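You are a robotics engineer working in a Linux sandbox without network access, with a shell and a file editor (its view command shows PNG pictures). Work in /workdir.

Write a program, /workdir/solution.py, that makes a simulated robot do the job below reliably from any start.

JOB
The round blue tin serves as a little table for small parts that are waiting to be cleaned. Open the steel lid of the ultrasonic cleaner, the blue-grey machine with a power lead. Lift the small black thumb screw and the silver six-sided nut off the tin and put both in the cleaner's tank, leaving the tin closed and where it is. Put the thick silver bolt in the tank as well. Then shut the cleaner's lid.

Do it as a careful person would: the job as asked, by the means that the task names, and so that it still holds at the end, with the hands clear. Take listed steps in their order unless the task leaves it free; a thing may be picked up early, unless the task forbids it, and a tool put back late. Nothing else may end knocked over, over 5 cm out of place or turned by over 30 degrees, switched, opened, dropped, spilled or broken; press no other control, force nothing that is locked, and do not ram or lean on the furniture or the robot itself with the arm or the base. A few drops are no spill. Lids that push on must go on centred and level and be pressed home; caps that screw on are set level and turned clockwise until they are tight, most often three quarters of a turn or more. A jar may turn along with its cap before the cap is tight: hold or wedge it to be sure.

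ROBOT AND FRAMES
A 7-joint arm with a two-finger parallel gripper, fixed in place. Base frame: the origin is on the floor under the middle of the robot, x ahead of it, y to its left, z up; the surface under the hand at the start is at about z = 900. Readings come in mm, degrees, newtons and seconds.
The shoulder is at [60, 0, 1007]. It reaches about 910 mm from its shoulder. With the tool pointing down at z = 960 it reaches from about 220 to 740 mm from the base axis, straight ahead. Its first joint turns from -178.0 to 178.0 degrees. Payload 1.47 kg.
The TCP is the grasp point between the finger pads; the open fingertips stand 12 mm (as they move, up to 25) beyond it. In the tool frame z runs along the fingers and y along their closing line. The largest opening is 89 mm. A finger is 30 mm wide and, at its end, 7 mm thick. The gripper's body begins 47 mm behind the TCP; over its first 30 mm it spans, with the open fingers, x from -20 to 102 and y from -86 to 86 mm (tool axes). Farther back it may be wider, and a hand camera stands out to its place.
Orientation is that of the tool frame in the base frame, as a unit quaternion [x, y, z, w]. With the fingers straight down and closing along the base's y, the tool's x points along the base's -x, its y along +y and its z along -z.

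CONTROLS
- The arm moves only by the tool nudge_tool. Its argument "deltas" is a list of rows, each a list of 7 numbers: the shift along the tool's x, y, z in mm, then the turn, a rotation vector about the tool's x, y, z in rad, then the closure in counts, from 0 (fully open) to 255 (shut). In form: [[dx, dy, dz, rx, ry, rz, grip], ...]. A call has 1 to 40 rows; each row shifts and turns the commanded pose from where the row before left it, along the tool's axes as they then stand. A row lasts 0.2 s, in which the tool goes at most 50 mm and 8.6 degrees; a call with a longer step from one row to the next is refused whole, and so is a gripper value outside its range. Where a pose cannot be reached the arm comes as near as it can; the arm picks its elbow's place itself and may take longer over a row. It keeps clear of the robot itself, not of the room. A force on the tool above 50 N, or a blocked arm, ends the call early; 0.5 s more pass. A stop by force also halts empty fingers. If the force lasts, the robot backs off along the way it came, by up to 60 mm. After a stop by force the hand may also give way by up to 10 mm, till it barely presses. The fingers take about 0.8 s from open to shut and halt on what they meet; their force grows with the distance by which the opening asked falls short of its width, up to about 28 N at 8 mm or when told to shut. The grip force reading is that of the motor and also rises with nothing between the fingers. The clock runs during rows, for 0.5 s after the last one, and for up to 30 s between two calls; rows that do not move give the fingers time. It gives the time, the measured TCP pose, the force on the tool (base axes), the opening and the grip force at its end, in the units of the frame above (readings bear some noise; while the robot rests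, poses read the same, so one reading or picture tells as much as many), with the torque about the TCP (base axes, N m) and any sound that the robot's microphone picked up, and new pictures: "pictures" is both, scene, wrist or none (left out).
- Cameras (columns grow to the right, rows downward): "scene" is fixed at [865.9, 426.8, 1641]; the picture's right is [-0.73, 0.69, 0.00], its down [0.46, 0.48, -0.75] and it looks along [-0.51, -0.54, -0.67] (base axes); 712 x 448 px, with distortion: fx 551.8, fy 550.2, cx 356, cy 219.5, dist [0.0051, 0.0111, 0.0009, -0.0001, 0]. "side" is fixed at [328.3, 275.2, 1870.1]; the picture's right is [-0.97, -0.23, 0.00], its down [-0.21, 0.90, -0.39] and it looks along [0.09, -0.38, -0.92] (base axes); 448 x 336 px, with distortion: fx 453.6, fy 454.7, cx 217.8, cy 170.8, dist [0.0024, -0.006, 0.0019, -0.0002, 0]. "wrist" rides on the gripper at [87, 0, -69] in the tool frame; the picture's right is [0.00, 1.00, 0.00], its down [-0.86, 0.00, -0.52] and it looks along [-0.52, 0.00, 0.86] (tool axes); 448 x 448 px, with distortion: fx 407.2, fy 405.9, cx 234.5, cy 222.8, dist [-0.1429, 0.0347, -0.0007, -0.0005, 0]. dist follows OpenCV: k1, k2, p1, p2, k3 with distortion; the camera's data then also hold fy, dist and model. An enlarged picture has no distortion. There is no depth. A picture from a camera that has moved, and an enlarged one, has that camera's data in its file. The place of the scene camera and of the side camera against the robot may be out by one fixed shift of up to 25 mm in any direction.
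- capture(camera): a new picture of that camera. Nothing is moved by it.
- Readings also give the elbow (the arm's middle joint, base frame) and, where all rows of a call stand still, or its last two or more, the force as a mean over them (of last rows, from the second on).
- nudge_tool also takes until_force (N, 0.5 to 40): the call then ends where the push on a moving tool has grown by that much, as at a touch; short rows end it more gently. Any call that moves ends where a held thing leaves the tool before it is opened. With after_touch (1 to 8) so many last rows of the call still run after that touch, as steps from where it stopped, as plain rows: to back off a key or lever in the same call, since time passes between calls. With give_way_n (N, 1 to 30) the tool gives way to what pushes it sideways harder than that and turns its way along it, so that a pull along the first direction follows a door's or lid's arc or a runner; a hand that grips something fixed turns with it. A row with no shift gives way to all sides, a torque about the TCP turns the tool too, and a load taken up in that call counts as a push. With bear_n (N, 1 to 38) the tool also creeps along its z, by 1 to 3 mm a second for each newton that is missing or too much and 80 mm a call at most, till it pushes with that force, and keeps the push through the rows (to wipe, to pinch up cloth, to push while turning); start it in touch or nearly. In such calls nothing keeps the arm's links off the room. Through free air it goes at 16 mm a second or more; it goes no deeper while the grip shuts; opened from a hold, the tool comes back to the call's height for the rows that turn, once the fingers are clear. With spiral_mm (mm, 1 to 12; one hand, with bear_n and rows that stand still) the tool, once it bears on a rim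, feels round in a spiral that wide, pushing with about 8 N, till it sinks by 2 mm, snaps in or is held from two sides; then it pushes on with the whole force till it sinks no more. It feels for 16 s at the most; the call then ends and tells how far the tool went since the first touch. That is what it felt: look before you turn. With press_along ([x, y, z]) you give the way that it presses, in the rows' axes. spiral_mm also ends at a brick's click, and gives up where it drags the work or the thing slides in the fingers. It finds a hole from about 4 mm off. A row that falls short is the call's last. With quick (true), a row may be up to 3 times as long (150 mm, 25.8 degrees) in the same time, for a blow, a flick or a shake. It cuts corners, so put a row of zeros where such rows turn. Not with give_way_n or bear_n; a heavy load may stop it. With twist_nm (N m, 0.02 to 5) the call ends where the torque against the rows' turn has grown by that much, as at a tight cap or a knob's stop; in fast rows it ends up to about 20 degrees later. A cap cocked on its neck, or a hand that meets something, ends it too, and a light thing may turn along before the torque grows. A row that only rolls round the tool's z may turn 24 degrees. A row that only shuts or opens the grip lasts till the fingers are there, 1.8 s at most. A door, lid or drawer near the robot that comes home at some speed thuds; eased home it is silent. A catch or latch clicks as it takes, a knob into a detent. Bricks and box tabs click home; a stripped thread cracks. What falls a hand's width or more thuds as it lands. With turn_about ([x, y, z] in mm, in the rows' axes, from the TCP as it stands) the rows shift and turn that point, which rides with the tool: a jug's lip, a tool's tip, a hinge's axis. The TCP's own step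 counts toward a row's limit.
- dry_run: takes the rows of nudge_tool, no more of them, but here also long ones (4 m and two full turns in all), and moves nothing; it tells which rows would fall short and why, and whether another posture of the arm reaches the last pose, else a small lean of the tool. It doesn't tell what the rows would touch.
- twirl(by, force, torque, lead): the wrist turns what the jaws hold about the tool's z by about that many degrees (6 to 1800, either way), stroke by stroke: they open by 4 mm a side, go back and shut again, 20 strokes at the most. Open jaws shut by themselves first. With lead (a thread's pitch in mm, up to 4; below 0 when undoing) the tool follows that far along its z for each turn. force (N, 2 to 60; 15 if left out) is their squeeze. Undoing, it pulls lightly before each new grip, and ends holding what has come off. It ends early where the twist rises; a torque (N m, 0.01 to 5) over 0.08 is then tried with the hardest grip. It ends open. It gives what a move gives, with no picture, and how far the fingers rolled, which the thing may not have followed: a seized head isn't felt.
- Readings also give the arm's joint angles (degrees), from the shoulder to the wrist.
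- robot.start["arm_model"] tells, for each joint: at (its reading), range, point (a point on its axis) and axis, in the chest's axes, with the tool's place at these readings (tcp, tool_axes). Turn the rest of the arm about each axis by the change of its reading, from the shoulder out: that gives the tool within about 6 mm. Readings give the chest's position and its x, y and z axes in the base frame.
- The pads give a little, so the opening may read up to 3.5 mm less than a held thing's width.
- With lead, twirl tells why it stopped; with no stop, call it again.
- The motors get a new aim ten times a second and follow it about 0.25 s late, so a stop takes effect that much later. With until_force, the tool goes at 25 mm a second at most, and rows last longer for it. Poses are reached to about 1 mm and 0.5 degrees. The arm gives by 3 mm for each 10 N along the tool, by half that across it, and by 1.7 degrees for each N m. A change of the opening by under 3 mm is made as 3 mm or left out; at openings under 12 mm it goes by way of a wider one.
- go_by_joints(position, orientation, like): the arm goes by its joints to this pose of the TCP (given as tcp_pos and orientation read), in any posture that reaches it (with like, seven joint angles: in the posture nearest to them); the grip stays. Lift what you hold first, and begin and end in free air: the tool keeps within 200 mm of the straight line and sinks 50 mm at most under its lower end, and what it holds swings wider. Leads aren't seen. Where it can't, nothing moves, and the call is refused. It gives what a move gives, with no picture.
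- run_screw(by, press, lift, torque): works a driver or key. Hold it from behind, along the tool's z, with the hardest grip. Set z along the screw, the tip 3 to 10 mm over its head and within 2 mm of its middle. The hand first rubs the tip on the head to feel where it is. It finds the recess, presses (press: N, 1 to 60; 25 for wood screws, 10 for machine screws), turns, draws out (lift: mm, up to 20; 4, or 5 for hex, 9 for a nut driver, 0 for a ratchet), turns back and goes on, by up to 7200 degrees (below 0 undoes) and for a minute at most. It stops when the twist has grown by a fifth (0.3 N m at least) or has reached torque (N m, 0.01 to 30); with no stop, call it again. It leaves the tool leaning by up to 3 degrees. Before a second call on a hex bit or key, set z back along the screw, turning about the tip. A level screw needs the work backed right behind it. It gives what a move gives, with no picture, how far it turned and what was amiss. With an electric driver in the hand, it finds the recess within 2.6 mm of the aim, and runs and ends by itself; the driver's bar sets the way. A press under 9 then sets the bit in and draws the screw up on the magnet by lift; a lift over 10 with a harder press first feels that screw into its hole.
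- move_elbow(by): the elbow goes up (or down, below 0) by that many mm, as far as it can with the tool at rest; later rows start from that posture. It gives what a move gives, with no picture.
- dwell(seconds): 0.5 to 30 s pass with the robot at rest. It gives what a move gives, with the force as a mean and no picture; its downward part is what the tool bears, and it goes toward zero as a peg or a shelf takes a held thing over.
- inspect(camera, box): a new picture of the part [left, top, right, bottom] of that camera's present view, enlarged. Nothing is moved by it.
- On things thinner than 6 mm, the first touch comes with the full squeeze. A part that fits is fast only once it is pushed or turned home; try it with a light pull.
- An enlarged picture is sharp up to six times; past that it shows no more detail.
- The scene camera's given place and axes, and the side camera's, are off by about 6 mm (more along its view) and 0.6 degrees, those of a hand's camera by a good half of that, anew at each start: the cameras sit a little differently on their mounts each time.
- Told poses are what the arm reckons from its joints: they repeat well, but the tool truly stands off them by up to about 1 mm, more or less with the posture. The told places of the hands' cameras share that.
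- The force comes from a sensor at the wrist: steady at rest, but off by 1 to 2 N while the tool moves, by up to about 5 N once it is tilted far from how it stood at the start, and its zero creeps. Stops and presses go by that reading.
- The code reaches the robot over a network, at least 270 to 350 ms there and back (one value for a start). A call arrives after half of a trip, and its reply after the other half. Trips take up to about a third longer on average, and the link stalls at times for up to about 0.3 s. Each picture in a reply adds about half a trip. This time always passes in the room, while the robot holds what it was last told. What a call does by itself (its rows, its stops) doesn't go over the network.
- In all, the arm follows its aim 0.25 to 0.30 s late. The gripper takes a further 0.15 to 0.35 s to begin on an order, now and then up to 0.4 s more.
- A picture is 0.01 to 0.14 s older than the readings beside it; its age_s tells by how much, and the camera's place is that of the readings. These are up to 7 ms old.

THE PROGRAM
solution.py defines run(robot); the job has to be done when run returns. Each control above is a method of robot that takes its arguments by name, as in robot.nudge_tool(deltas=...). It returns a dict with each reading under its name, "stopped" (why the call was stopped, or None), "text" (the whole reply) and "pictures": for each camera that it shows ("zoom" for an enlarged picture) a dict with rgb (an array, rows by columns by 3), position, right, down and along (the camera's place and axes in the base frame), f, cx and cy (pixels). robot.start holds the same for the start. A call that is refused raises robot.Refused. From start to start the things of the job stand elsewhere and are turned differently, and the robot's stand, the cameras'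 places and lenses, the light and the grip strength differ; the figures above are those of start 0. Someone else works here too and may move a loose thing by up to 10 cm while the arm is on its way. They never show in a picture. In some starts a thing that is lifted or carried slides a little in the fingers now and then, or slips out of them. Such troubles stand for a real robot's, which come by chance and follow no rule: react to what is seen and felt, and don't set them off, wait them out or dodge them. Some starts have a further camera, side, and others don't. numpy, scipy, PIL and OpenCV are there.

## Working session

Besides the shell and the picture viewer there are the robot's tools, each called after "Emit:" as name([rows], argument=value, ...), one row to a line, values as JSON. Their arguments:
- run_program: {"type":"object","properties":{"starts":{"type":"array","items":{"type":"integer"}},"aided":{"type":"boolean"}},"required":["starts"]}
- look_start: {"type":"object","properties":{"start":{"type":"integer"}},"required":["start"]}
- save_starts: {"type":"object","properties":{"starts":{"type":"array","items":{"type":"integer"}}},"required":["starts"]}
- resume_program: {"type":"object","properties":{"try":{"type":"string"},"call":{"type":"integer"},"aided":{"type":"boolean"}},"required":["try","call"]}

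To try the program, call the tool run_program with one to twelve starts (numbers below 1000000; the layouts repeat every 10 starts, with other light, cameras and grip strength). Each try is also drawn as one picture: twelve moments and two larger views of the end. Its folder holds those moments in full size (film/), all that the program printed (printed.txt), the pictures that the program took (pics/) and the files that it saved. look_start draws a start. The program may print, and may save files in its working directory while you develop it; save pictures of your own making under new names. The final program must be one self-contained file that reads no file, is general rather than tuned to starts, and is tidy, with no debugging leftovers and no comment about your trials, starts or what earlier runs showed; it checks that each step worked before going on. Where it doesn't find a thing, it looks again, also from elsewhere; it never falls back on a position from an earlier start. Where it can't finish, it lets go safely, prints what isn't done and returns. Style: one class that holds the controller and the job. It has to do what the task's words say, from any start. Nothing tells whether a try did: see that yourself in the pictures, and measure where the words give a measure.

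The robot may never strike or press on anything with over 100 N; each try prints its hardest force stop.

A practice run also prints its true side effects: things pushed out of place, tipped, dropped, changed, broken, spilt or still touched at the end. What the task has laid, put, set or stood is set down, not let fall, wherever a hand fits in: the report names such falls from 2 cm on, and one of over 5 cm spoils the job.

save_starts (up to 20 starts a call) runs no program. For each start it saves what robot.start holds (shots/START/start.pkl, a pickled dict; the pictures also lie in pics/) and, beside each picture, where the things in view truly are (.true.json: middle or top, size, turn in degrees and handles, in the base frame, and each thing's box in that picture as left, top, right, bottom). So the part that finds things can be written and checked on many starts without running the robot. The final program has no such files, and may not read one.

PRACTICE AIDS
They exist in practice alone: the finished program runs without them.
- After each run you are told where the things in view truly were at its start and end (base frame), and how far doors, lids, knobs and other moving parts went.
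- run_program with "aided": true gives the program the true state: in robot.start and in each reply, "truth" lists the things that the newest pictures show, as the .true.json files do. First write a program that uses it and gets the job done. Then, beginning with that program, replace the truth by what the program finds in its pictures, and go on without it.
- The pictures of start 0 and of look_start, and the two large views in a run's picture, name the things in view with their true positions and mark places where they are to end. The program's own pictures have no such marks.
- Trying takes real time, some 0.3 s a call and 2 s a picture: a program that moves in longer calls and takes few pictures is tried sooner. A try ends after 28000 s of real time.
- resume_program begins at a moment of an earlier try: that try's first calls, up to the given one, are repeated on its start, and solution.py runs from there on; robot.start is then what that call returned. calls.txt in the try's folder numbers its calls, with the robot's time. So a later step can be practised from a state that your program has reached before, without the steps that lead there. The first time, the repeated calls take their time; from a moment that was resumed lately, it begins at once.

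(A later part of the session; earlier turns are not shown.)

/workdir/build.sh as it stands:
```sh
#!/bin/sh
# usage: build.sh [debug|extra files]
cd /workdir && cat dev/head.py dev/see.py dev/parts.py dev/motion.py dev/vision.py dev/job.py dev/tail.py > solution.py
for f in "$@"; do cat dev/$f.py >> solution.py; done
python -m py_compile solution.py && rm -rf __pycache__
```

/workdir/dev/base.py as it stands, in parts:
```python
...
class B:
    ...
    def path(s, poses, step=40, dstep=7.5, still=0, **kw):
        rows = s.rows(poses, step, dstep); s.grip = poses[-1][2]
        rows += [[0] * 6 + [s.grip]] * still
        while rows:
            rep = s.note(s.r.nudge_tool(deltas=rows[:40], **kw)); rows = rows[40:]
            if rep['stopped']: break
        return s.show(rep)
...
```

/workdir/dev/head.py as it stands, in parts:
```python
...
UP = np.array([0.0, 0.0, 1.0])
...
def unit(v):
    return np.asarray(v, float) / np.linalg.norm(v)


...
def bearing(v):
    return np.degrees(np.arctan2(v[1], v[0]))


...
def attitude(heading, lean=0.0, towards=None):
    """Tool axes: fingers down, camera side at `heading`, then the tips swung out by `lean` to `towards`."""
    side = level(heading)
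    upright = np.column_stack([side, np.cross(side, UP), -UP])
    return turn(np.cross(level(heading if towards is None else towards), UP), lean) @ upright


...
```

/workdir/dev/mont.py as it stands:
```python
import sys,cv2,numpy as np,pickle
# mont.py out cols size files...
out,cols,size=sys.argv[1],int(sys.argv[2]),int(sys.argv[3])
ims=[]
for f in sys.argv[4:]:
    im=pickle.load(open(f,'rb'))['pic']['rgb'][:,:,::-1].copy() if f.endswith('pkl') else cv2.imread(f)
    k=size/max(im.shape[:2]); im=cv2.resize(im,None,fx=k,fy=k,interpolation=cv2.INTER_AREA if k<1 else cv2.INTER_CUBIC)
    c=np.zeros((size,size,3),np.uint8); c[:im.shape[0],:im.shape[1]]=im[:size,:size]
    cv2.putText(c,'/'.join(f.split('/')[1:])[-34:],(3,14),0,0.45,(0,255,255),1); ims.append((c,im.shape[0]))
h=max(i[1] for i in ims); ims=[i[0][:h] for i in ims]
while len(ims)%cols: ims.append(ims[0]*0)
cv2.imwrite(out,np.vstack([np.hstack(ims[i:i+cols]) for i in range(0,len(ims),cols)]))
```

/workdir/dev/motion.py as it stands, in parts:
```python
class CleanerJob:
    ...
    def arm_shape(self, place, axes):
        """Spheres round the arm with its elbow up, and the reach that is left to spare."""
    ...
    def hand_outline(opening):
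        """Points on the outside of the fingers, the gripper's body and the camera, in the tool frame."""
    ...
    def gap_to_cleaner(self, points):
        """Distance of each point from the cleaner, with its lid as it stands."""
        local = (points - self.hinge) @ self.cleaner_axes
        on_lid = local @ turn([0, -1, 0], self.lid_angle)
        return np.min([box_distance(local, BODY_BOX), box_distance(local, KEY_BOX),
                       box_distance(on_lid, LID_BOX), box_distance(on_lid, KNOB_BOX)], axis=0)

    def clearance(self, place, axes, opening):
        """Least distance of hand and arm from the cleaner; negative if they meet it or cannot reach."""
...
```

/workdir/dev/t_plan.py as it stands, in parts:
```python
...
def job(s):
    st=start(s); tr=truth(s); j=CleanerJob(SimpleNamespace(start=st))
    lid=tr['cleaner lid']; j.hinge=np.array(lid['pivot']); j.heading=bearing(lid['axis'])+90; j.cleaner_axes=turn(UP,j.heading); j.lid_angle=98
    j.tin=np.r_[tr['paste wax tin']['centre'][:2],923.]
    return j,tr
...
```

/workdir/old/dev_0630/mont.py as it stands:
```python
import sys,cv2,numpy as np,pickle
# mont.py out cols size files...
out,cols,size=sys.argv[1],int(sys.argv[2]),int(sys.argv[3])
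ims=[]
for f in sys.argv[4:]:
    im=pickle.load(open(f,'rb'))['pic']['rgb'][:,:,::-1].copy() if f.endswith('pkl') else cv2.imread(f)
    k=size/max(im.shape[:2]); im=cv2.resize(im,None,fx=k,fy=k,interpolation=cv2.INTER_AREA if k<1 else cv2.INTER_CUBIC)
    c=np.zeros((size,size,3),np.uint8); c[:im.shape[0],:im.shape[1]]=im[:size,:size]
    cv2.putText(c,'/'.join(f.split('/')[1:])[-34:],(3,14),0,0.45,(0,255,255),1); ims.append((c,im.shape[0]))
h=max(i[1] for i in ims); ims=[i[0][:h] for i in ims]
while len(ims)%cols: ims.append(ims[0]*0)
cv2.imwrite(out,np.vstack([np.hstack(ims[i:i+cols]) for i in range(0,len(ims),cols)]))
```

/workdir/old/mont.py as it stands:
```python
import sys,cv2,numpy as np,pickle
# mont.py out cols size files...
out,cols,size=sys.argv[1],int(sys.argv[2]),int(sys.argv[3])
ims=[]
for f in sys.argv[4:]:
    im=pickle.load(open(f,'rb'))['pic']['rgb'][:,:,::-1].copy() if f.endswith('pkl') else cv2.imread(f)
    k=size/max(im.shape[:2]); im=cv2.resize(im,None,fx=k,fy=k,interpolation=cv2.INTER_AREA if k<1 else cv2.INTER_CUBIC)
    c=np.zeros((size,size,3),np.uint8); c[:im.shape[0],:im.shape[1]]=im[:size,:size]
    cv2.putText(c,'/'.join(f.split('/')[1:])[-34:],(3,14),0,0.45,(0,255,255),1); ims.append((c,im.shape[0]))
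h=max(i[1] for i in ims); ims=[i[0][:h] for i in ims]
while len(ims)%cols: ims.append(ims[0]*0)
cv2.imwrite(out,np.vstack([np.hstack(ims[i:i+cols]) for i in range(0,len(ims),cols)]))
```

Emit:
run_program(starts=[100,102,105,106], aided=true)

```text
start 100: the program ran to its end; ended at 387 s after 213 calls; force stops 0; side effects: thumb short was dropped, not set down; spare nut was dropped, not set down; small thumb screw was let fall 13 cm into its place; nut was let fall 9 cm into its place; picture: runs/014_start100/film.png
truly, at the start (base frame, mm): cleaner lid middle [396.0, 65.0, 1030.0], turned to -0.0 degrees (shut 0.0, open 100.0); small thumb screw middle [650.0, 34.0, 936.0], turned 90.0 degrees; nut middle [650.0, 70.0, 927.0], turned 90.0 degrees; bolt middle [709.0, -32.0, 909.0], turned 89.0 degrees; paste wax tin middle [650.0, 50.0, 910.0], turned 90.0 degrees; nuts drawer middle [325.0, -305.0, 1027.0], slid to 0.0 (shut 0.0, open 85.0); washers drawer middle [325.0, -380.0, 1027.0], slid to 0.0 (shut 0.0, open 85.0); cleaner plug middle [313.0, -180.0, 952.0], turned 90.0 degrees; shims drawer middle [325.0, -305.0, 982.0], slid to 0.0 (shut 0.0, open 85.0); studs drawer middle [325.0, -380.0, 982.0], slid to 0.0 (shut 0.0, open 85.0); swivels drawer middle [325.0, -305.0, 937.0], slid to 0.0 (shut 0.0, open 85.0); screws drawer middle [325.0, -455.0, 1027.0], slid to 0.0 (shut 0.0, open 85.0); cleaner lead middle [404.0, -127.0, 914.0]; small parts cabinet middle [321.0, -380.0, 979.0], turned 90.0 degrees; jags drawer middle [325.0, -380.0, 937.0], slid to 0.0 (shut 0.0, open 85.0); springs drawer middle [325.0, -455.0, 982.0], slid to 0.0 (shut 0.0, open 85.0)
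truly, at the end (base frame, mm): cleaner lid middle [316.0, 65.0, 1097.0], turned to 100.0 degrees (shut 0.0, open 100.0); small thumb screw middle [474.0, 61.0, 906.0], turned -71.0 degrees; cleaner tank middle [395.0, 65.0, 992.0], turned 90.0 degrees; nut middle [416.0, 114.0, 965.0], turned 62.0 degrees; bolt middle [396.0, 72.0, 966.0], turned 1.0 degrees; paste wax tin middle [651.0, 50.0, 910.0], turned 90.0 degrees; cleaner start key middle [467.0, 107.0, 972.0], slid to -0.0 (shut 0.0, open 3.0); cleaner plug middle [313.0, -180.0, 952.0], turned 90.0 degrees; cleaner lead middle [404.0, -127.0, 914.0]; nuts drawer middle [325.0, -305.0, 1027.0], slid to 0.0 (shut 0.0, open 85.0); wax tin lid middle [651.0, 50.0, 919.0], turned 90.0 degrees; shims drawer middle [325.0, -305.0, 982.0], slid to 0.0 (shut 0.0, open 85.0)
truly, parts that move: cleaner lid turns from 0 (shut) to 100 (open) degrees: -0 at the start, -0 to 100 on the way, 100 at the end; nuts drawer slides from 0 (shut) to 85 (open) mm: 0 at the start, 0 to 0 on the way, 0 at the end; washers drawer slides from 0 (shut) to 85 (open) mm: 0 at the start, 0 to 0 on the way, 0 at the end; shims drawer slides from 0 (shut) to 85 (open) mm: 0 at the start, 0 to 0 on the way, 0 at the end; studs drawer slides from 0 (shut) to 85 (open) mm: 0 at the start, 0 to 0 on the way, 0 at the end; swivels drawer slides from 0 (shut) to 85 (open) mm: 0 at the start, 0 to 0 on the way, 0 at the end; screws drawer slides from 0 (shut) to 85 (open) mm: 0 at the start, 0 to 0 on the way, 0 at the end; jags drawer slides from 0 (shut) to 85 (open) mm: 0 at the start, 0 to 0 on the way, 0 at the end

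start 102: the program crashed; ended at 408 s after 226 calls; force stops 0; side effects: thumb short was dropped, not set down; spare screw was dropped, not set down; small thumb screw was let fall 10 cm into its place; bolt was let fall 10 cm into its place; picture: runs/014_start102/film.png
truly, at the start (base frame, mm): cleaner lid middle [199.0, 432.0, 1030.0], turned to -0.0 degrees (shut 0.0, open 100.0); small thumb screw middle [400.0, 590.0, 936.0], turned 135.0 degrees; nut middle [375.0, 615.0, 927.0], turned 135.0 degrees; bolt middle [316.0, 554.0, 909.0], turned 27.0 degrees; paste wax tin middle [389.0, 601.0, 910.0], turned 135.0 degrees; cleaner plug middle [313.0, 200.0, 952.0], turned 135.0 degrees; cleaner start key middle [219.0, 512.0, 972.0], slid to -0.0 (shut 0.0, open 3.0); nuts drawer middle [410.0, 120.0, 1027.0], slid to 0.0 (shut 0.0, open 85.0); cleaner lead middle [340.0, 301.0, 914.0]; shims drawer middle [410.0, 120.0, 982.0], slid to 0.0 (shut 0.0, open 85.0)
truly, at the end (base frame, mm): cleaner lid middle [142.0, 376.0, 1097.0], turned to 99.5 degrees (shut 0.0, open 100.0); small thumb screw middle [186.0, 410.0, 969.0], turned 42.0 degrees; cleaner tank middle [198.0, 431.0, 992.0], turned 135.0 degrees; nut middle [208.0, 571.0, 908.0], turned 180.0 degrees; bolt middle [173.0, 440.0, 989.0], turned 72.0 degrees; paste wax tin middle [389.0, 601.0, 910.0], turned 135.0 degrees; cleaner start key middle [219.0, 512.0, 972.0], slid to -0.0 (shut 0.0, open 3.0); wax tin lid middle [389.0, 601.0, 919.0], turned 135.0 degrees; cleaner lead middle [340.0, 301.0, 914.0]; cleaner plug middle [313.0, 200.0, 952.0], turned 135.0 degrees
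truly, parts that move: cleaner lid turns from 0 (shut) to 100 (open) degrees: -0 at the start, -0 to 99.5 on the way, 99.5 at the end; cleaner start key slides from 0 (shut) to 3 (open) mm: -0 at the start, -0 to -0 on the way, -0 at the end; nuts drawer slides from 0 (shut) to 85 (open) mm: 0 at the start, 0 to 0 on the way, 0 at the end; shims drawer slides from 0 (shut) to 85 (open) mm: 0 at the start, 0 to 0 on the way, 0 at the end; swivels drawer slides from 0 (shut) to 85 (open) mm: 0 at the start, 0 to 0 on the way, 0 at the end; kitchen scale tare button slides from 0 (shut) to 2 (open) mm: -0 at the start, -0 to -0 on the way, -0 at the end; washers drawer slides from 0 (shut) to 85 (open) mm: 0 at the start, 0 to 0 on the way, 0 at the end; studs drawer slides from 0 (shut) to 85 (open) mm: 0 at the start, 0 to 0 on the way, 0 at the end
Traceback (most recent call last):
  File "solution.py", line 993, in run
    def run(robot): Stress(robot).work()
                    ~~~~~~~~~~~~~~~~~~^^
  File "solution.py", line 991, in work
    try: self.put_in_tank(name); print('RESULT ok', name, self.where(name), file=_log, flush=True)
         ~~~~~~~~~~~~~~~~^^^^^^
  File "solution.py", line 879, in put_in_tank
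    self.set_down(*self.tank_pose(name, grasp), hover=90, slack=35)
    ~~~~~~~~~~~~~^^^^^^^^^^^^^^^^^^^^^^^^^^^^^^^^^^^^^^^^^^^^^^^^^^
  File "solution.py", line 977, in set_down
    self.follow([poses[min(cut - 1, len(poses) - 1)]] * 3); self.set_jaws(SHUT)
    ~~~~~~~~~~~^^^^^^^^^^^^^^^^^^^^^^^^^^^^^^^^^^^^^^^^^^^
  File "solution.py", line 927, in g
    out = f(self, *a, **k); r = self.reading
  File "solution.py", line 463, in follow
    self.reading = self.robot.nudge_tool(deltas=rows[first:first + 40], **options)
                   ~~~~~~~~~~~~~~~~~~~~~^^^^^^^^^^^^^^^^^^^^^^^^^^^^^^^^^^^^^^^^^^
Refused: row 1 steps farther than a row can; nothing moved

start 105: the program ran to its end; ended at 542 s after 303 calls; force stops 1, the hardest at 50 N; side effects: spare screw was dropped, not set down; bolt was let fall 11 cm into its place; picture: runs/014_start105/film.png
truly, at the start (base frame, mm): cleaner lid middle [305.0, 397.0, 1030.0], turned to -0.0 degrees (shut 0.0, open 100.0); small thumb screw middle [506.0, 555.0, 936.0], turned 135.0 degrees; nut middle [481.0, 580.0, 927.0], turned 135.0 degrees; bolt middle [535.0, 332.0, 909.0], turned -27.0 degrees; paste wax tin middle [495.0, 566.0, 910.0], turned 135.0 degrees; cleaner start key middle [325.0, 476.0, 972.0], slid to -0.0 (shut 0.0, open 3.0)
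truly, at the end (base frame, mm): cleaner lid middle [248.0, 340.0, 1097.0], turned to 100.0 degrees (shut 0.0, open 100.0); small thumb screw middle [333.0, 397.0, 974.0], turned 131.0 degrees; cleaner tank middle [304.0, 396.0, 992.0], turned 135.0 degrees; nut middle [298.0, 441.0, 969.0], turned -135.0 degrees; bolt middle [318.0, 361.0, 969.0], turned -139.0 degrees; paste wax tin middle [494.0, 569.0, 910.0], turned 135.0 degrees; cleaner start key middle [325.0, 476.0, 972.0], slid to -0.0 (shut 0.0, open 3.0); cleaner plug middle [419.0, 165.0, 952.0], turned 135.0 degrees; cleaner lead middle [446.0, 266.0, 914.0]; nuts drawer middle [516.0, 85.0, 1027.0], slid to 0.0 (shut 0.0, open 85.0); shims drawer middle [516.0, 85.0, 982.0], slid to 0.0 (shut 0.0, open 85.0); wax tin lid middle [494.0, 569.0, 919.0], turned 135.0 degrees
truly, parts that move: cleaner lid turns from 0 (shut) to 100 (open) degrees: -0 at the start, -0 to 100 on the way, 100 at the end; cleaner start key slides from 0 (shut) to 3 (open) mm: -0 at the start, -0 to -0 on the way, -0 at the end; nuts drawer slides from 0 (shut) to 85 (open) mm: 0 at the start, 0 to 0 on the way, 0 at the end; shims drawer slides from 0 (shut) to 85 (open) mm: 0 at the start, 0 to 0 on the way, 0 at the end; swivels drawer slides from 0 (shut) to 85 (open) mm: 0 at the start, 0 to 0 on the way, 0 at the end; kitchen scale tare button slides from 0 (shut) to 2 (open) mm: -0 at the start, -0 to -0 on the way, -0 at the end; jags drawer slides from 0 (shut) to 85 (open) mm: 0 at the start, 0 to 0 on the way, 0 at the end

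start 106: the program ran to its end; ended at 502 s after 277 calls; force stops 0; side effects: thumb short was dropped, not set down; spare nut was dropped, not set down; spare screw was dropped, not set down; small thumb screw was let fall 7 cm into its place; nut was let fall 11 cm into its place; bolt was let fall 8 cm into its place; picture: runs/014_start106/film.png
truly, at the start (base frame, mm): cleaner lid middle [326.0, -234.0, 1030.0], turned to -0.0 degrees (shut 0.0, open 100.0); small thumb screw middle [484.0, -436.0, 936.0], turned 45.0 degrees; nut middle [509.0, -410.0, 927.0], turned 45.0 degrees; bolt middle [254.0, -466.0, 909.0], turned 33.0 degrees; paste wax tin middle [495.0, -424.0, 910.0], turned 45.0 degrees; cleaner plug middle [94.0, -349.0, 952.0], turned 45.0 degrees; cleaner lead middle [195.0, -375.0, 914.0]
truly, at the end (base frame, mm): cleaner lid middle [269.0, -177.0, 1097.0], turned to 100.0 degrees (shut 0.0, open 100.0); small thumb screw middle [323.0, -283.0, 974.0], turned 31.0 degrees; cleaner tank middle [325.0, -233.0, 992.0], turned 45.0 degrees; nut middle [472.0, -300.0, 908.0], turned 35.0 degrees; bolt middle [317.0, -216.0, 969.0], turned 89.0 degrees; paste wax tin middle [495.0, -424.0, 910.0], turned 45.0 degrees; cleaner plug middle [94.0, -349.0, 952.0], turned 45.0 degrees; cleaner lead middle [195.0, -375.0, 914.0]; nuts drawer middle [14.0, -445.0, 1027.0], slid to 0.0 (shut 0.0, open 85.0); wax tin lid middle [495.0, -424.0, 919.0], turned 45.0 degrees; shims drawer middle [14.0, -445.0, 982.0], slid to 0.0 (shut 0.0, open 85.0)
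truly, parts that move: cleaner lid turns from 0 (shut) to 100 (open) degrees: -0 at the start, -0 to 100 on the way, 100 at the end; nuts drawer slides from 0 (shut) to 85 (open) mm: 0 at the start, 0 to 0 on the way, 0 at the end; cleaner start key slides from 0 (shut) to 3 (open) mm: -0 at the start, -0 to -0 on the way, -0 at the end; kitchen scale tare button slides from 0 (shut) to 2 (open) mm: -0 at the start, -0 to -0 on the way, -0 at the end; shims drawer slides from 0 (shut) to 85 (open) mm: 0 at the start, 0 to 0 on the way, 0 at the end; swivels drawer slides from 0 (shut) to 85 (open) mm: 0 at the start, 0 to 0 on the way, 0 at the end; washers drawer slides from 0 (shut) to 85 (open) mm: 0 at the start, 0 to 0 on the way, 0 at the end; studs drawer slides from 0 (shut) to 85 (open) mm: 0 at the start, 0 to 0 on the way, 0 at the end
```

```bash
cd /workdir && grep -E "DROP|RESULT|LEANT|pick.*False" runs/014_*/log.txt | sed 's/runs.014_start//; s/.log.txt//' | cut -c1-160; cat runs/014_*/printed.txt | head
```

```text
100:DROP screw [181, -27, 46] -> [150, -4, -122] r422 tilt 90 yaw 81 
100:RESULT FAIL the hand cannot get at the thumb screw [150, -4, -122] r422 tilt 90 yaw 81
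100:DROP nut [135, 28, 45] -> [130, 38, -1] r411 tilt 0 yaw 63 
100:DROP nut [97, 35, 53] -> [88, 49, -65] r374 tilt 0 yaw 62 IN
100:RESULT ok nut [88, 49, -65] r374 tilt 0 yaw 62
100:211 #41 pick <G [708.4, -32.2, 926.9] z[0.03, -0.06, -1.0] hd-90 w10 sh0> -> False 
100:DROP bolt [303, -68, -20] -> [250, 0, -122] r522 tilt 60 yaw -47 
100:DROP bolt [224, 0, 0] -> [169, 4, -125] r442 tilt 172 yaw 83 
100:DROP bolt [174, 3, 0] -> [241, 52, -125] r522 tilt 172 yaw -46 
100:RESULT ok bolt [68, 8, -64] r343 tilt 172 yaw 1
102:DROP screw [229, -28, 23] -> [178, -27, -122] r544 tilt 74 yaw -71 
102:DROP screw RIM [ 67 -88   0] -> [62, -89, 3] r414 tilt 74 yaw -82 
102:DROP screw [79, -49, 60] -> [44, -7, -59] r429 tilt 90 yaw -3 IN
102:RESULT ok thumb screw [44, -7, -59] r429 tilt 90 yaw -3
102:DROP nut [224, 16, 23] -> [172, 92, -120] r589 tilt 90 yaw -45 
102:266 #67 pick <G [208.7, 573.1, 926.0] z[-0.1, -0.18, -0.98] hd60 w18 sh0> -> False 
102:RESULT FAIL the camera cannot get above the tank [173, 92, -120] r590 tilt 90 yaw -45
102:342 #77 pick <G [257.9, 570.2, 923.5] z[0.0, 0.0, -1.0] hd32 w10 sh0> -> False 
102:DROP bolt RIM [67 88  0] -> [62, 89, 5] r496 tilt 60 yaw 3 
105:DROP screw [181, -27, 44] -> [276, -151, -122] r661 tilt 90 yaw 34 
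105:DROP screw [235, -123, -15] -> [340, -62, -122] r726 tilt 90 yaw 18 
105:DROP screw [304, -65, -22] -> [296, -51, -117] r683 tilt 180 yaw -51 
105:RESULT ok thumb screw [87, -23, -56] r479 tilt 180 yaw 85
105:DROP nut [159, 27, 45] -> [185, -286, -126] r596 tilt 0 yaw -39 
105:DROP nut [167, -230, 10] -> [170, -235, -126] r568 tilt 0 yaw -23 
105:377 #72 pick <G [541.3, 300.1, 925.5] z[0.0, 0.0, -1.0] hd10 w16 sh0> -> False 
105:DROP nut [128, -100, 44] -> [212, -63, -122] r599 tilt 90 yaw -39 
105:RESULT ok nut [95, 36, -61] r501 tilt 90 yaw 0
105:DROP bolt [109, -69, 46] -> [127, -72, 0] r513 tilt 117 yaw 12 
105:DROP bolt [103, -43, 67] -> [53, -34, -61] r444 tilt 60 yaw -4 IN
105:RESULT ok bolt [53, -34, -61] r444 tilt 60 yaw -4
106:DROP screw [134, -25, 45] -> [214, -55, -122] r500 tilt 90 yaw -70 
106:DROP screw [111, -29, 46] -> [101, -36, -56] r386 tilt 180 yaw 76 IN
106:RESULT ok thumb screw [101, -36, -56] r386 tilt 180 yaw 76
106:DROP nut [229, 17, 22] -> [219, 57, -122] r510 tilt 90 yaw 80 
106:259 #81 pick <G [186.2, -659.2, 927.3] z[0.04, -0.13, -0.99] hd285 w18 sh0> -> False 
106:278 #83 pick <G [187.6, -659.2, 927.3] z[-0.04, -0.13, -0.99] hd255 w18 sh0> -> False 
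106:297 #85 pick <G [184.6, -659.9, 927.3] z[0.1, -0.1, -0.99] hd315 w18 sh0> -> False 
106:316 #87 pick <G [183.6, -650.9, 926.5] z[0.02, -0.07, -1.0] hd285 w18 sh10> -> False 
106:336 #89 pick <G [188.0, -659.3, 928.9] z[-0.07, -0.12, -0.99] hd300 w18 sh0> -> False 
106:356 #91 pick <G [187.2, -659.0, 928.6] z[-0.04, -0.13, -0.99] hd225 w18 sh0> -> False 
106:376 #93 pick <G [188.8, -668.6, 927.3] z[0.04, -0.13, -0.99] hd285 w18 sh-10> -> False 
106:RESULT FAIL the nut did not get into the tank [219, 57, -122] r510 tilt 90 yaw 80
106:DROP bolt RIM [67 88  0] -> [67, 88, 4] r368 tilt 0 yaw -1 
106:463 #110 pick <G [386.3, -172.0, 1051.5] z[0.0, 0.0, -1.0] hd-44 w10 sh0> -> False 
106:DROP bolt [67, 6, 46] -> [50, 7, -61] r336 tilt 60 yaw -46 IN
106:RESULT ok bolt [50, 7, -61] r336 tilt 60 yaw -46
Traceback (most recent call last):
  File "solution.py", line 993, in run
    def run(robot): Stress(robot).work()
                    ~~~~~~~~~~~~~~~~~~^^
  File "solution.py", line 991, in work
    try: self.put_in_tank(name); print('RESULT ok', name, self.where(name), file=_log, flush=True)
```

```bash
cd /workdir && grep -B7 -A2 "pick.*False" runs/014_start100/log.txt | cut -c1-330; echo ---102; sed -n '/DROP nut/,$p' runs/014_start102/log.txt | cut -c1-420 | head -60
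```

```text
DROP nut [97, 35, 53] -> [88, 49, -65] r374 tilt 0 yaw 62 IN
RESULT ok nut [88, 49, -65] r374 tilt 0 yaw 62
190 #41 sight_part bolt [709.6, -33.6, 908.0] -> <[709.1, -33.4, 906.7] h6.7 n12 hd-90 obs1> 
190 #41 plan_grasp <[709.1, -33.4, 906.7] h6.7 n12 hd-90 obs1> n0 -> <G [708.4, -32.2, 926.9] z[0.03, -0.06, -1.0] hd-90 w10 sh0> 
205 #41 feel_down [708.4, -32.2, 926.9] z[0.03, -0.06, -1.0] -> 0.1 
208 #41 set_jaws 0.0 -> 9.6 
  STOP {} 209.9 [708.1, -32.0, 981.4] time: 209.9 | tcp_pos: [708.1, -32.0, 981.4] | orientation: [-0.705, 0.708, -0.035, -0.009] | contact_force: [0.2, -0.1, -0.2] | wrist_torque: [0.03, 0.01, 0.0] | opening: 0.0 | grasp_force: 20.0 | joint angles: [6.7, 35.9, -13.1, 65.9, 4.4, 76.6, 85.4] | elbow: [272.9, 13.0, 1214.1] | joint
211 #41 pick <G [708.4, -32.2, 926.9] z[0.03, -0.06, -1.0] hd-90 w10 sh0> -> False 
220 #45 sight_part bolt [709.1, -33.4, 906.7] -> <[680.4, -18.8, 906.7] h6.7 n12 hd-118 obs1> 
220 #45 plan_grasp <[680.4, -18.8, 906.7] h6.7 n12 hd-118 obs1> n1 -> <G [680.4, -18.8, 925.5] z[0.0, 0.0, -1.0] hd62 w10 sh0> 
---102
DROP nut [224, 16, 23] -> [172, 92, -120] r589 tilt 90 yaw -45 
210 #30 sight_part nut [297.2, 552.7, 1050.9] -> None 
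249 #67 sight_part nut [206.5, 567.0, 906.0] -> <[206.5, 569.4, 906.0] h8 n24 hd0 obs1> 
249 #67 plan_grasp <[206.5, 569.4, 906.0] h8 n24 hd0 obs1> n0 -> <G [208.7, 573.1, 926.0] z[-0.1, -0.18, -0.98] hd60 w18 sh0> 
264 #67 feel_down [208.7, 573.1, 926.0] z[-0.1, -0.18, -0.98] -> 8.1 
266 #67 pick <G [208.7, 573.1, 926.0] z[-0.1, -0.18, -0.98] hd60 w18 sh0> -> False 
271 #69 sight_part nut [206.5, 569.4, 906.0] -> <[206.9, 569.0, 906.0] h8 n24 hd0 obs1> 
271 #69 plan_grasp <[206.9, 569.0, 906.0] h8 n24 hd0 obs1> n1 -> <G [206.9, 574.9, 926.6] z[-0.0, -0.28, -0.96] hd90 w18 sh0> 
290 #69 feel_down [206.9, 574.9, 926.6] z[-0.0, -0.28, -0.96] -> 1.7 
292 #69 set_jaws 0.0 -> 18.9 
294 #69 pick <G [206.9, 574.9, 926.6] z[-0.0, -0.28, -0.96] hd90 w18 sh0> -> True 
294 #69 tank_pose nut <G [206.9, 574.9, 926.6] z[-0.0, -0.28, -0.96] hd90 w18 sh0> -> ([190.1, 466.6, 983.3] z[-0.16, 0.16, -0.97]) 
294 #69 travel [135.2, 493.2, 1089.0] z[0.0, 0.0, -1.0] -> False 
302 #69 feel_down [206.9, 574.9, 926.6] z[-0.0, -0.28, -0.96] -> 2.8 
306 #69 travel [180.6, 379.8, 1212.6] z[0.11, 0.36, -0.93] -> False 
RESULT FAIL the camera cannot get above the tank [173, 92, -120] r590 tilt 90 yaw -45
319 #77 sight_part bolt [256.6, 571.2, 906.0] -> <[257.9, 570.2, 904.7] h6.7 n12 hd-148 obs1> 
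319 #77 plan_grasp <[257.9, 570.2, 904.7] h6.7 n12 hd-148 obs1> n0 -> <G [257.9, 570.2, 923.5] z[0.0, 0.0, -1.0] hd32 w10 sh0> 
331 #77 unwind [257.8, 571.0, 983.6] z[0.0, 0.0, -1.0] -> True [69, 26, 2, 79, -1, 74, 40]
336 #77 feel_down [257.9, 570.2, 923.5] z[0.0, 0.0, -1.0] -> 1.8 
339 #77 set_jaws 0.0 -> 9.6 
  STOP {} 340.6 [257.7, 570.1, 968.6] time: 340.6 | tcp_pos: [257.7, 570.1, 968.6] | orientation: [0.961, 0.276, 0.0, 0.0] | contact_force: [-0.9, 0.3, -0.1] | wrist_torque: [-0.06, -0.12, 0.0] | opening: 0.0 | grasp_force: 22.9 | joint angles: [68.7, 26.5, 2.9, 81.3, -1.3, 72.2, 39.6] | elbow: [122.1, 165.8, 1245.9] | joints allow a turn about the tool's z of: [140.0, -230.0] | chest position: [-0.1, -0.1, 1007.0] |
342 #77 pick <G [257.9, 570.2, 923.5] z[0.0, 0.0, -1.0] hd32 w10 sh0> -> False 
347 #79 sight_part bolt [257.9, 570.2, 904.7] -> <[259.1, 574.6, 904.7] h6.7 n12 hd-150 obs1> 
347 #79 plan_grasp <[259.1, 574.6, 904.7] h6.7 n12 hd-150 obs1> n1 -> <G [263.4, 577.1, 923.5] z[0.0, 0.0, -1.0] hd30 w10 sh-5> 
362 #79 feel_down [263.4, 577.1, 923.5] z[0.0, 0.0, -1.0] -> 1.8 
365 #79 set_jaws 0.0 -> 9.6 
367 #79 pick <G [263.4, 577.1, 923.5] z[0.0, 0.0, -1.0] hd30 w10 sh-5> -> True 
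367 #79 tank_pose bolt <G [263.4, 577.1, 923.5] z[0.0, 0.0, -1.0] hd30 w10 sh-5> -> ([180.7, 454.8, 983.9] z[-0.04, 0.04, -1.0]) 
375 #79 feel_down [135.2, 493.2, 1049.0] z[0.0, 0.0, -1.0] -> 2.1 
383 #80 arrived bolt -> False area 446
DROP bolt RIM [67 88  0] -> [62, 89, 5] r496 tilt 60 yaw 3 
386 #82 sight_part bolt [131.7, 491.0, 1024.0] -> <[132.1, 489.5, 1030.7] h6.7 n12 hd-135 obs1> 
386 #82 plan_grasp <[132.1, 489.5, 1030.7] h6.7 n12 hd-135 obs1> n1 -> <G [132.1, 489.5, 1049.5] z[0.0, 0.0, -1.0] hd45 w10 sh0> 
401 #82 feel_down [132.1, 489.5, 1049.5] z[0.0, 0.0, -1.0] -> 1.4 
404 #82 set_jaws 0.0 -> 9.6 
406 #82 pick <G [132.1, 489.5, 1049.5] z[0.0, 0.0, -1.0] hd45 w10 sh0> -> True 
406 #82 tank_pose bolt <G [132.1, 489.5, 1049.5] z[0.0, 0.0, -1.0] hd45 w10 sh0> -> ([177.2, 451.2, 983.9] z[-0.04, 0.04, -1.0]) 
  STOP {} 407.2 [135.6, 485.9, 1107.6] time: 407.2 | tcp_pos: [135.6, 485.9, 1107.6] | orientation: [0.926, 0.379, 0.002, -0.006] | contact_force: [-0.6, 0.4, 0.1] | wrist_torque: [-0.07, -0.1, 0.0] | opening: 0.0 | grasp_force: 22.8 | joint angles: [66.4, 2.8, 15.3, 90.9, -0.6, 85.8, 37.1] | elbow: [72.9, 64.8, 1297.0] | joints allow a turn about the tool's z of: [130.0, -210.0] | chest position: [-0.1, -0.1, 1007.0
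```

```bash
cd /workdir && echo ---105; grep -B4 -A3 -E "STOP|pick.*False" runs/014_start105/log.txt | cut -c1-420; echo ---106; sed -n '/DROP nut/,/pick/p' runs/014_start106/log.txt | cut -c1-200;  grep -B5 -A2 "#110 pick" runs/014_start106/log.txt | cut -c1-400
```

```text
---105
202 #41 feel_down [502.9, 510.5, 925.5] z[0.0, 0.0, -1.0] -> -0.2 
205 #41 set_jaws 0.0 -> 16.9 
207 #41 pick <G [502.9, 510.5, 925.5] z[0.0, 0.0, -1.0] hd90 w16 sh10> -> True 
207 #41 tank_pose thumb screw <G [502.9, 510.5, 925.5] z[0.0, 0.0, -1.0] hd90 w16 sh10> -> ([327.4, 385.3, 986.0] z[0.0, -0.0, -1.0]) 
  STOP {} 209.7 [388.2, 426.8, 1045.0] time: 209.7 | tcp_pos: [388.2, 426.8, 1045.0] | orientation: [0.887, 0.461, 0.026, -0.006] | contact_force: [3.0, 3.8, -1.7] | wrist_torque: [-0.04, -0.11, -0.05] | opening: 16.9 | grasp_force: 22.7 | joint angles: [43.3, 9.2, 10.4, 93.7, -2.4, 74.2, -0.9] | elbow: [125.1, 73.9, 1287.9] | joints allow a turn about the tool's z of: [180.0, -170.0] | chest position: [0.1, -0.1, 10
210 #41 travel [327.4, 385.3, 1076.0] z[0.0, -0.0, -1.0] -> False 
218 #41 feel_down [502.9, 510.5, 925.5] z[0.0, 0.0, -1.0] -> 1.0 
228 #42 arrived thumb screw -> False area 0
--
DROP nut [167, -230, 10] -> [170, -235, -126] r568 tilt 0 yaw -23 
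362 #72 sight_part nut [536.5, 302.9, 1040.3] -> <[541.3, 300.1, 904.0] h4 n36 hd10 obs1> 
362 #72 plan_grasp <[541.3, 300.1, 904.0] h4 n36 hd10 obs1> n0 -> <G [541.3, 300.1, 925.5] z[0.0, 0.0, -1.0] hd10 w16 sh0> 
375 #72 feel_down [541.3, 300.1, 925.5] z[0.0, 0.0, -1.0] -> 9.6 
377 #72 pick <G [541.3, 300.1, 925.5] z[0.0, 0.0, -1.0] hd10 w16 sh0> -> False 
381 #74 sight_part nut [541.3, 300.1, 904.0] -> <[541.7, 300.1, 904.0] h4 n36 hd16 obs1> 
381 #74 plan_grasp <[541.7, 300.1, 904.0] h4 n36 hd16 obs1> n1 -> <G [541.7, 300.1, 925.5] z[0.0, 0.0, -1.0] hd76 w16 sh0> 
396 #74 feel_down [541.7, 300.1, 925.5] z[0.0, 0.0, -1.0] -> -0.1 
---106
DROP nut [229, 17, 22] -> [219, 57, -122] r510 tilt 90 yaw 80 
188 #33 sight_part nut [450.6, -335.6, 1052.3] -> None 
242 #81 sight_part nut [181.7, -662.2, 908.0] -> <[186.9, -661.8, 908.0] h8 n24 hd0 obs1> 
242 #81 plan_grasp <[186.9, -661.8, 908.0] h8 n24 hd0 obs1> n0 -> <G [186.2, -659.2, 927.3] z[0.04, -0.13, -0.99] hd285 w18 sh0> 
254 #81 unwind [185.7, -659.3, 987.6] z[0.04, -0.13, -0.99] -> True [-78, 35, -2, 67, 2, 70, -5]
257 #81 feel_down [186.2, -659.2, 927.3] z[0.04, -0.13, -0.99] -> 17.5 
259 #81 pick <G [186.2, -659.2, 927.3] z[0.04, -0.13, -0.99] hd285 w18 sh0> -> False 
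442 #110 sight_part bolt [388.0, -171.2, 1026.0] -> <[386.3, -172.0, 1032.7] h6.7 n12 hd-44 obs1> 
442 #110 plan_grasp <[386.3, -172.0, 1032.7] h6.7 n12 hd-44 obs1> n0 -> <G [386.3, -172.0, 1051.5] z[0.0, 0.0, -1.0] hd-44 w10 sh0> 
457 #110 feel_down [386.3, -172.0, 1051.5] z[0.0, 0.0, -1.0] -> -1.4 
460 #110 set_jaws 0.0 -> 9.7 
  STOP {} 462.2 [385.5, -171.3, 1110.3] time: 462.2 | tcp_pos: [385.5, -171.3, 1110.3] | orientation: [0.926, -0.377, 0.002, 0.001] | contact_force: [-0.7, -0.4, -0.1] | wrist_torque: [0.06, -0.09, -0.01] | opening: 0.0 | grasp_force: 22.3 | joint angles: [-17.9, -21.1, -7.7, 114.2, -2.9, 86.5, 19.3] | elbow: [2.8, 11.1, 1299.0] | joints allow a turn about the tool's z of: [170.0, -260.0] | chest 
463 #110 pick <G [386.3, -172.0, 1051.5] z[0.0, 0.0, -1.0] hd-44 w10 sh0> -> False 
470 #114 sight_part bolt [386.3, -172.0, 1032.7] -> <[376.8, -156.2, 1032.7] h6.7 n12 hd-53 obs2> 
470 #114 plan_grasp <[376.8, -156.2, 1032.7] h6.7 n12 hd-53 obs2> n1 -> <G [377.6, -157.3, 1052.4] z[-0.04, 0.06, -1.0] hd-53 w10 sh0> 
```

```bash
cd /workdir && ./build.sh && cat > /tmp/r.py <<'P'
import sys; sys.path.insert(0,'dev')
from t_plan import *
def pose(p,z,hd):
    z=unit(z); lean=np.degrees(np.arccos(-z[2])); return np.array(p,float),attitude(hd,lean,bearing(z) if lean>0.1 else None)
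def setp(j,p,a,op): j.reading={'tcp_pos':p,'orientation':Rotation.from_matrix(a).as_quat(),'opening':op}; j.opening_asked=0
j,_=job(5); a=pose([502.9,510.5,985.5],[0,0,-1],90); b=pose([327.4,385.3,1076],[0,0,-1],j.heading)
print('105',j.arm_shape(*a)[1],j.clearance(*a,17),j.clearance(*b,17))
j,_=job(2); a=pose([206.9,574.9,986.6],[0,-.28,-.96],90); b=pose([135.2,493.2,1089],[0,0,-1],j.heading)
def parts(p,ax,op=19):
    sp,spare=j.arm_shape(p,ax); return 'hand %.0f arm %.0f spare %.0f'%(j.gap_to_cleaner(p+j.hand_outline(op)@ax.T).min(),j.gap_to_cleaner(sp).min()-58,spare)
for up in range(-60,300,30): print(up,parts(a[0]+up*UP,a[1]))
print(parts(*b))
P
python3 /tmp/r.py; python3 dev/mont.py m.png 4 400 runs/014_start106/0{32,33,34,35,36,80,81}_*.pkl runs/014_start102/0{29,30,31,66,67}_*.pkl
```

```text
105 8.059675895530518 19.012773109857505 24.0
-60 hand 4 arm 15 spare 35
-30 hand 14 arm 27 spare 26
0 hand 15 arm 30 spare 16
30 hand 15 arm 14 spare 4
60 hand 15 arm 5 spare -9
90 hand 33 arm 9 spare -23
120 hand 61 arm 14 spare -38
150 hand 89 arm 21 spare -54
180 hand 117 arm 29 spare -71
210 hand 146 arm 37 spare -89
240 hand 170 arm 44 spare -108
270 hand 181 arm 52 spare -127
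hand 34 arm 97 spare 113
```

View /workdir/m.png

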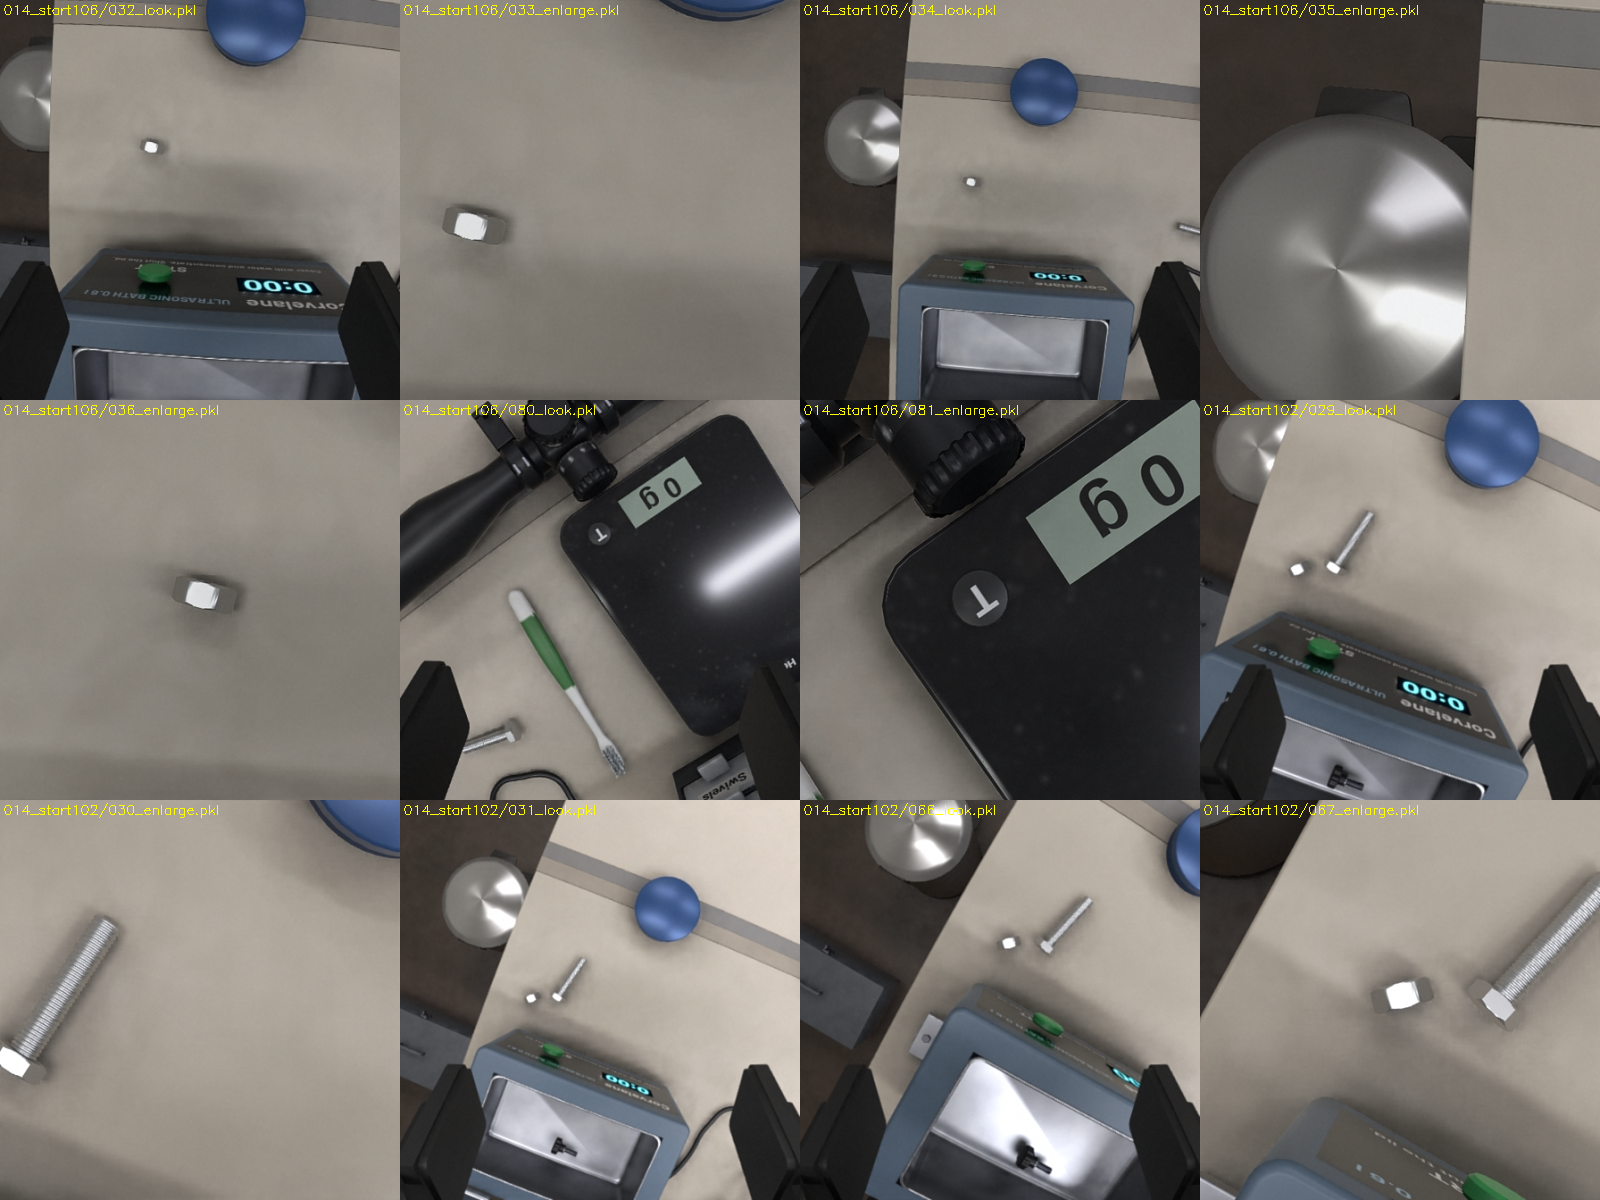

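```bash
cd /workdir && python3 - <<'P'
import glob,re,collections
n=collections.Counter()
for f in sorted(glob.glob('runs/*/log.txt')):
    part=None;t0=None;z0=None;k=0
    for l in open(f):
        m=re.search(r'sight_part (thumb screw|nut|bolt)',l)
        if m: part=m.group(1)
        m=re.match(r'(\d+) #\d+ set_jaws 0.0 -> ([\d.]+)',l)
        if m and part and float(m.group(2))<23: t0=int(m.group(1)); n[part]+=1; k+=1
        m=re.search(r'feel_down \[([^\]]*)\]',l)
        if m: p0=[float(x) for x in m.group(1).split(',')]
        if 'STOP' in l and 'opening: 0.0' in l and part:
            m=re.search(r'\} ([\d.]+) \[([^\]]*)\]',l); p=[float(x) for x in m.group(2).split(',')]
            print(f[5:-8],part,'lift#',k,'t',m.group(1),'dt %.1f'%(float(m.group(1))-t0),'up %.0f'%(p[2]-p0[2]),'along %.0f'%((p[0]-p0[0])**2+(p[1]-p0[1])**2)**.5)
print(n)
P
grep -i -m3 -E "slip|left" runs/014_start100/calls.txt | cut -c1-400
```

```text
011_start25 nut lift# 2 t 137.3 dt 5.3 up 157 along 240
011_start27 bolt lift# 3 t 183.2 dt 5.2 up 185 along 103
012_start4 nut lift# 7 t 208.2 dt 2.2 up 44 along 0
012_start4 bolt lift# 11 t 320.8 dt 3.8 up 99 along 69
013_start1 nut lift# 5 t 163.9 dt 4.9 up 126 along 189
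014_start100 bolt lift# 7 t 209.9 dt 1.9 up 54 along 0
014_start102 bolt lift# 9 t 340.6 dt 1.6 up 45 along 0
014_start102 bolt lift# 11 t 407.2 dt 3.2 up 58 along 5
014_start106 bolt lift# 8 t 462.2 dt 2.2 up 59 along 1
Counter({'bolt': 73, 'thumb screw': 58, 'nut': 56})
```

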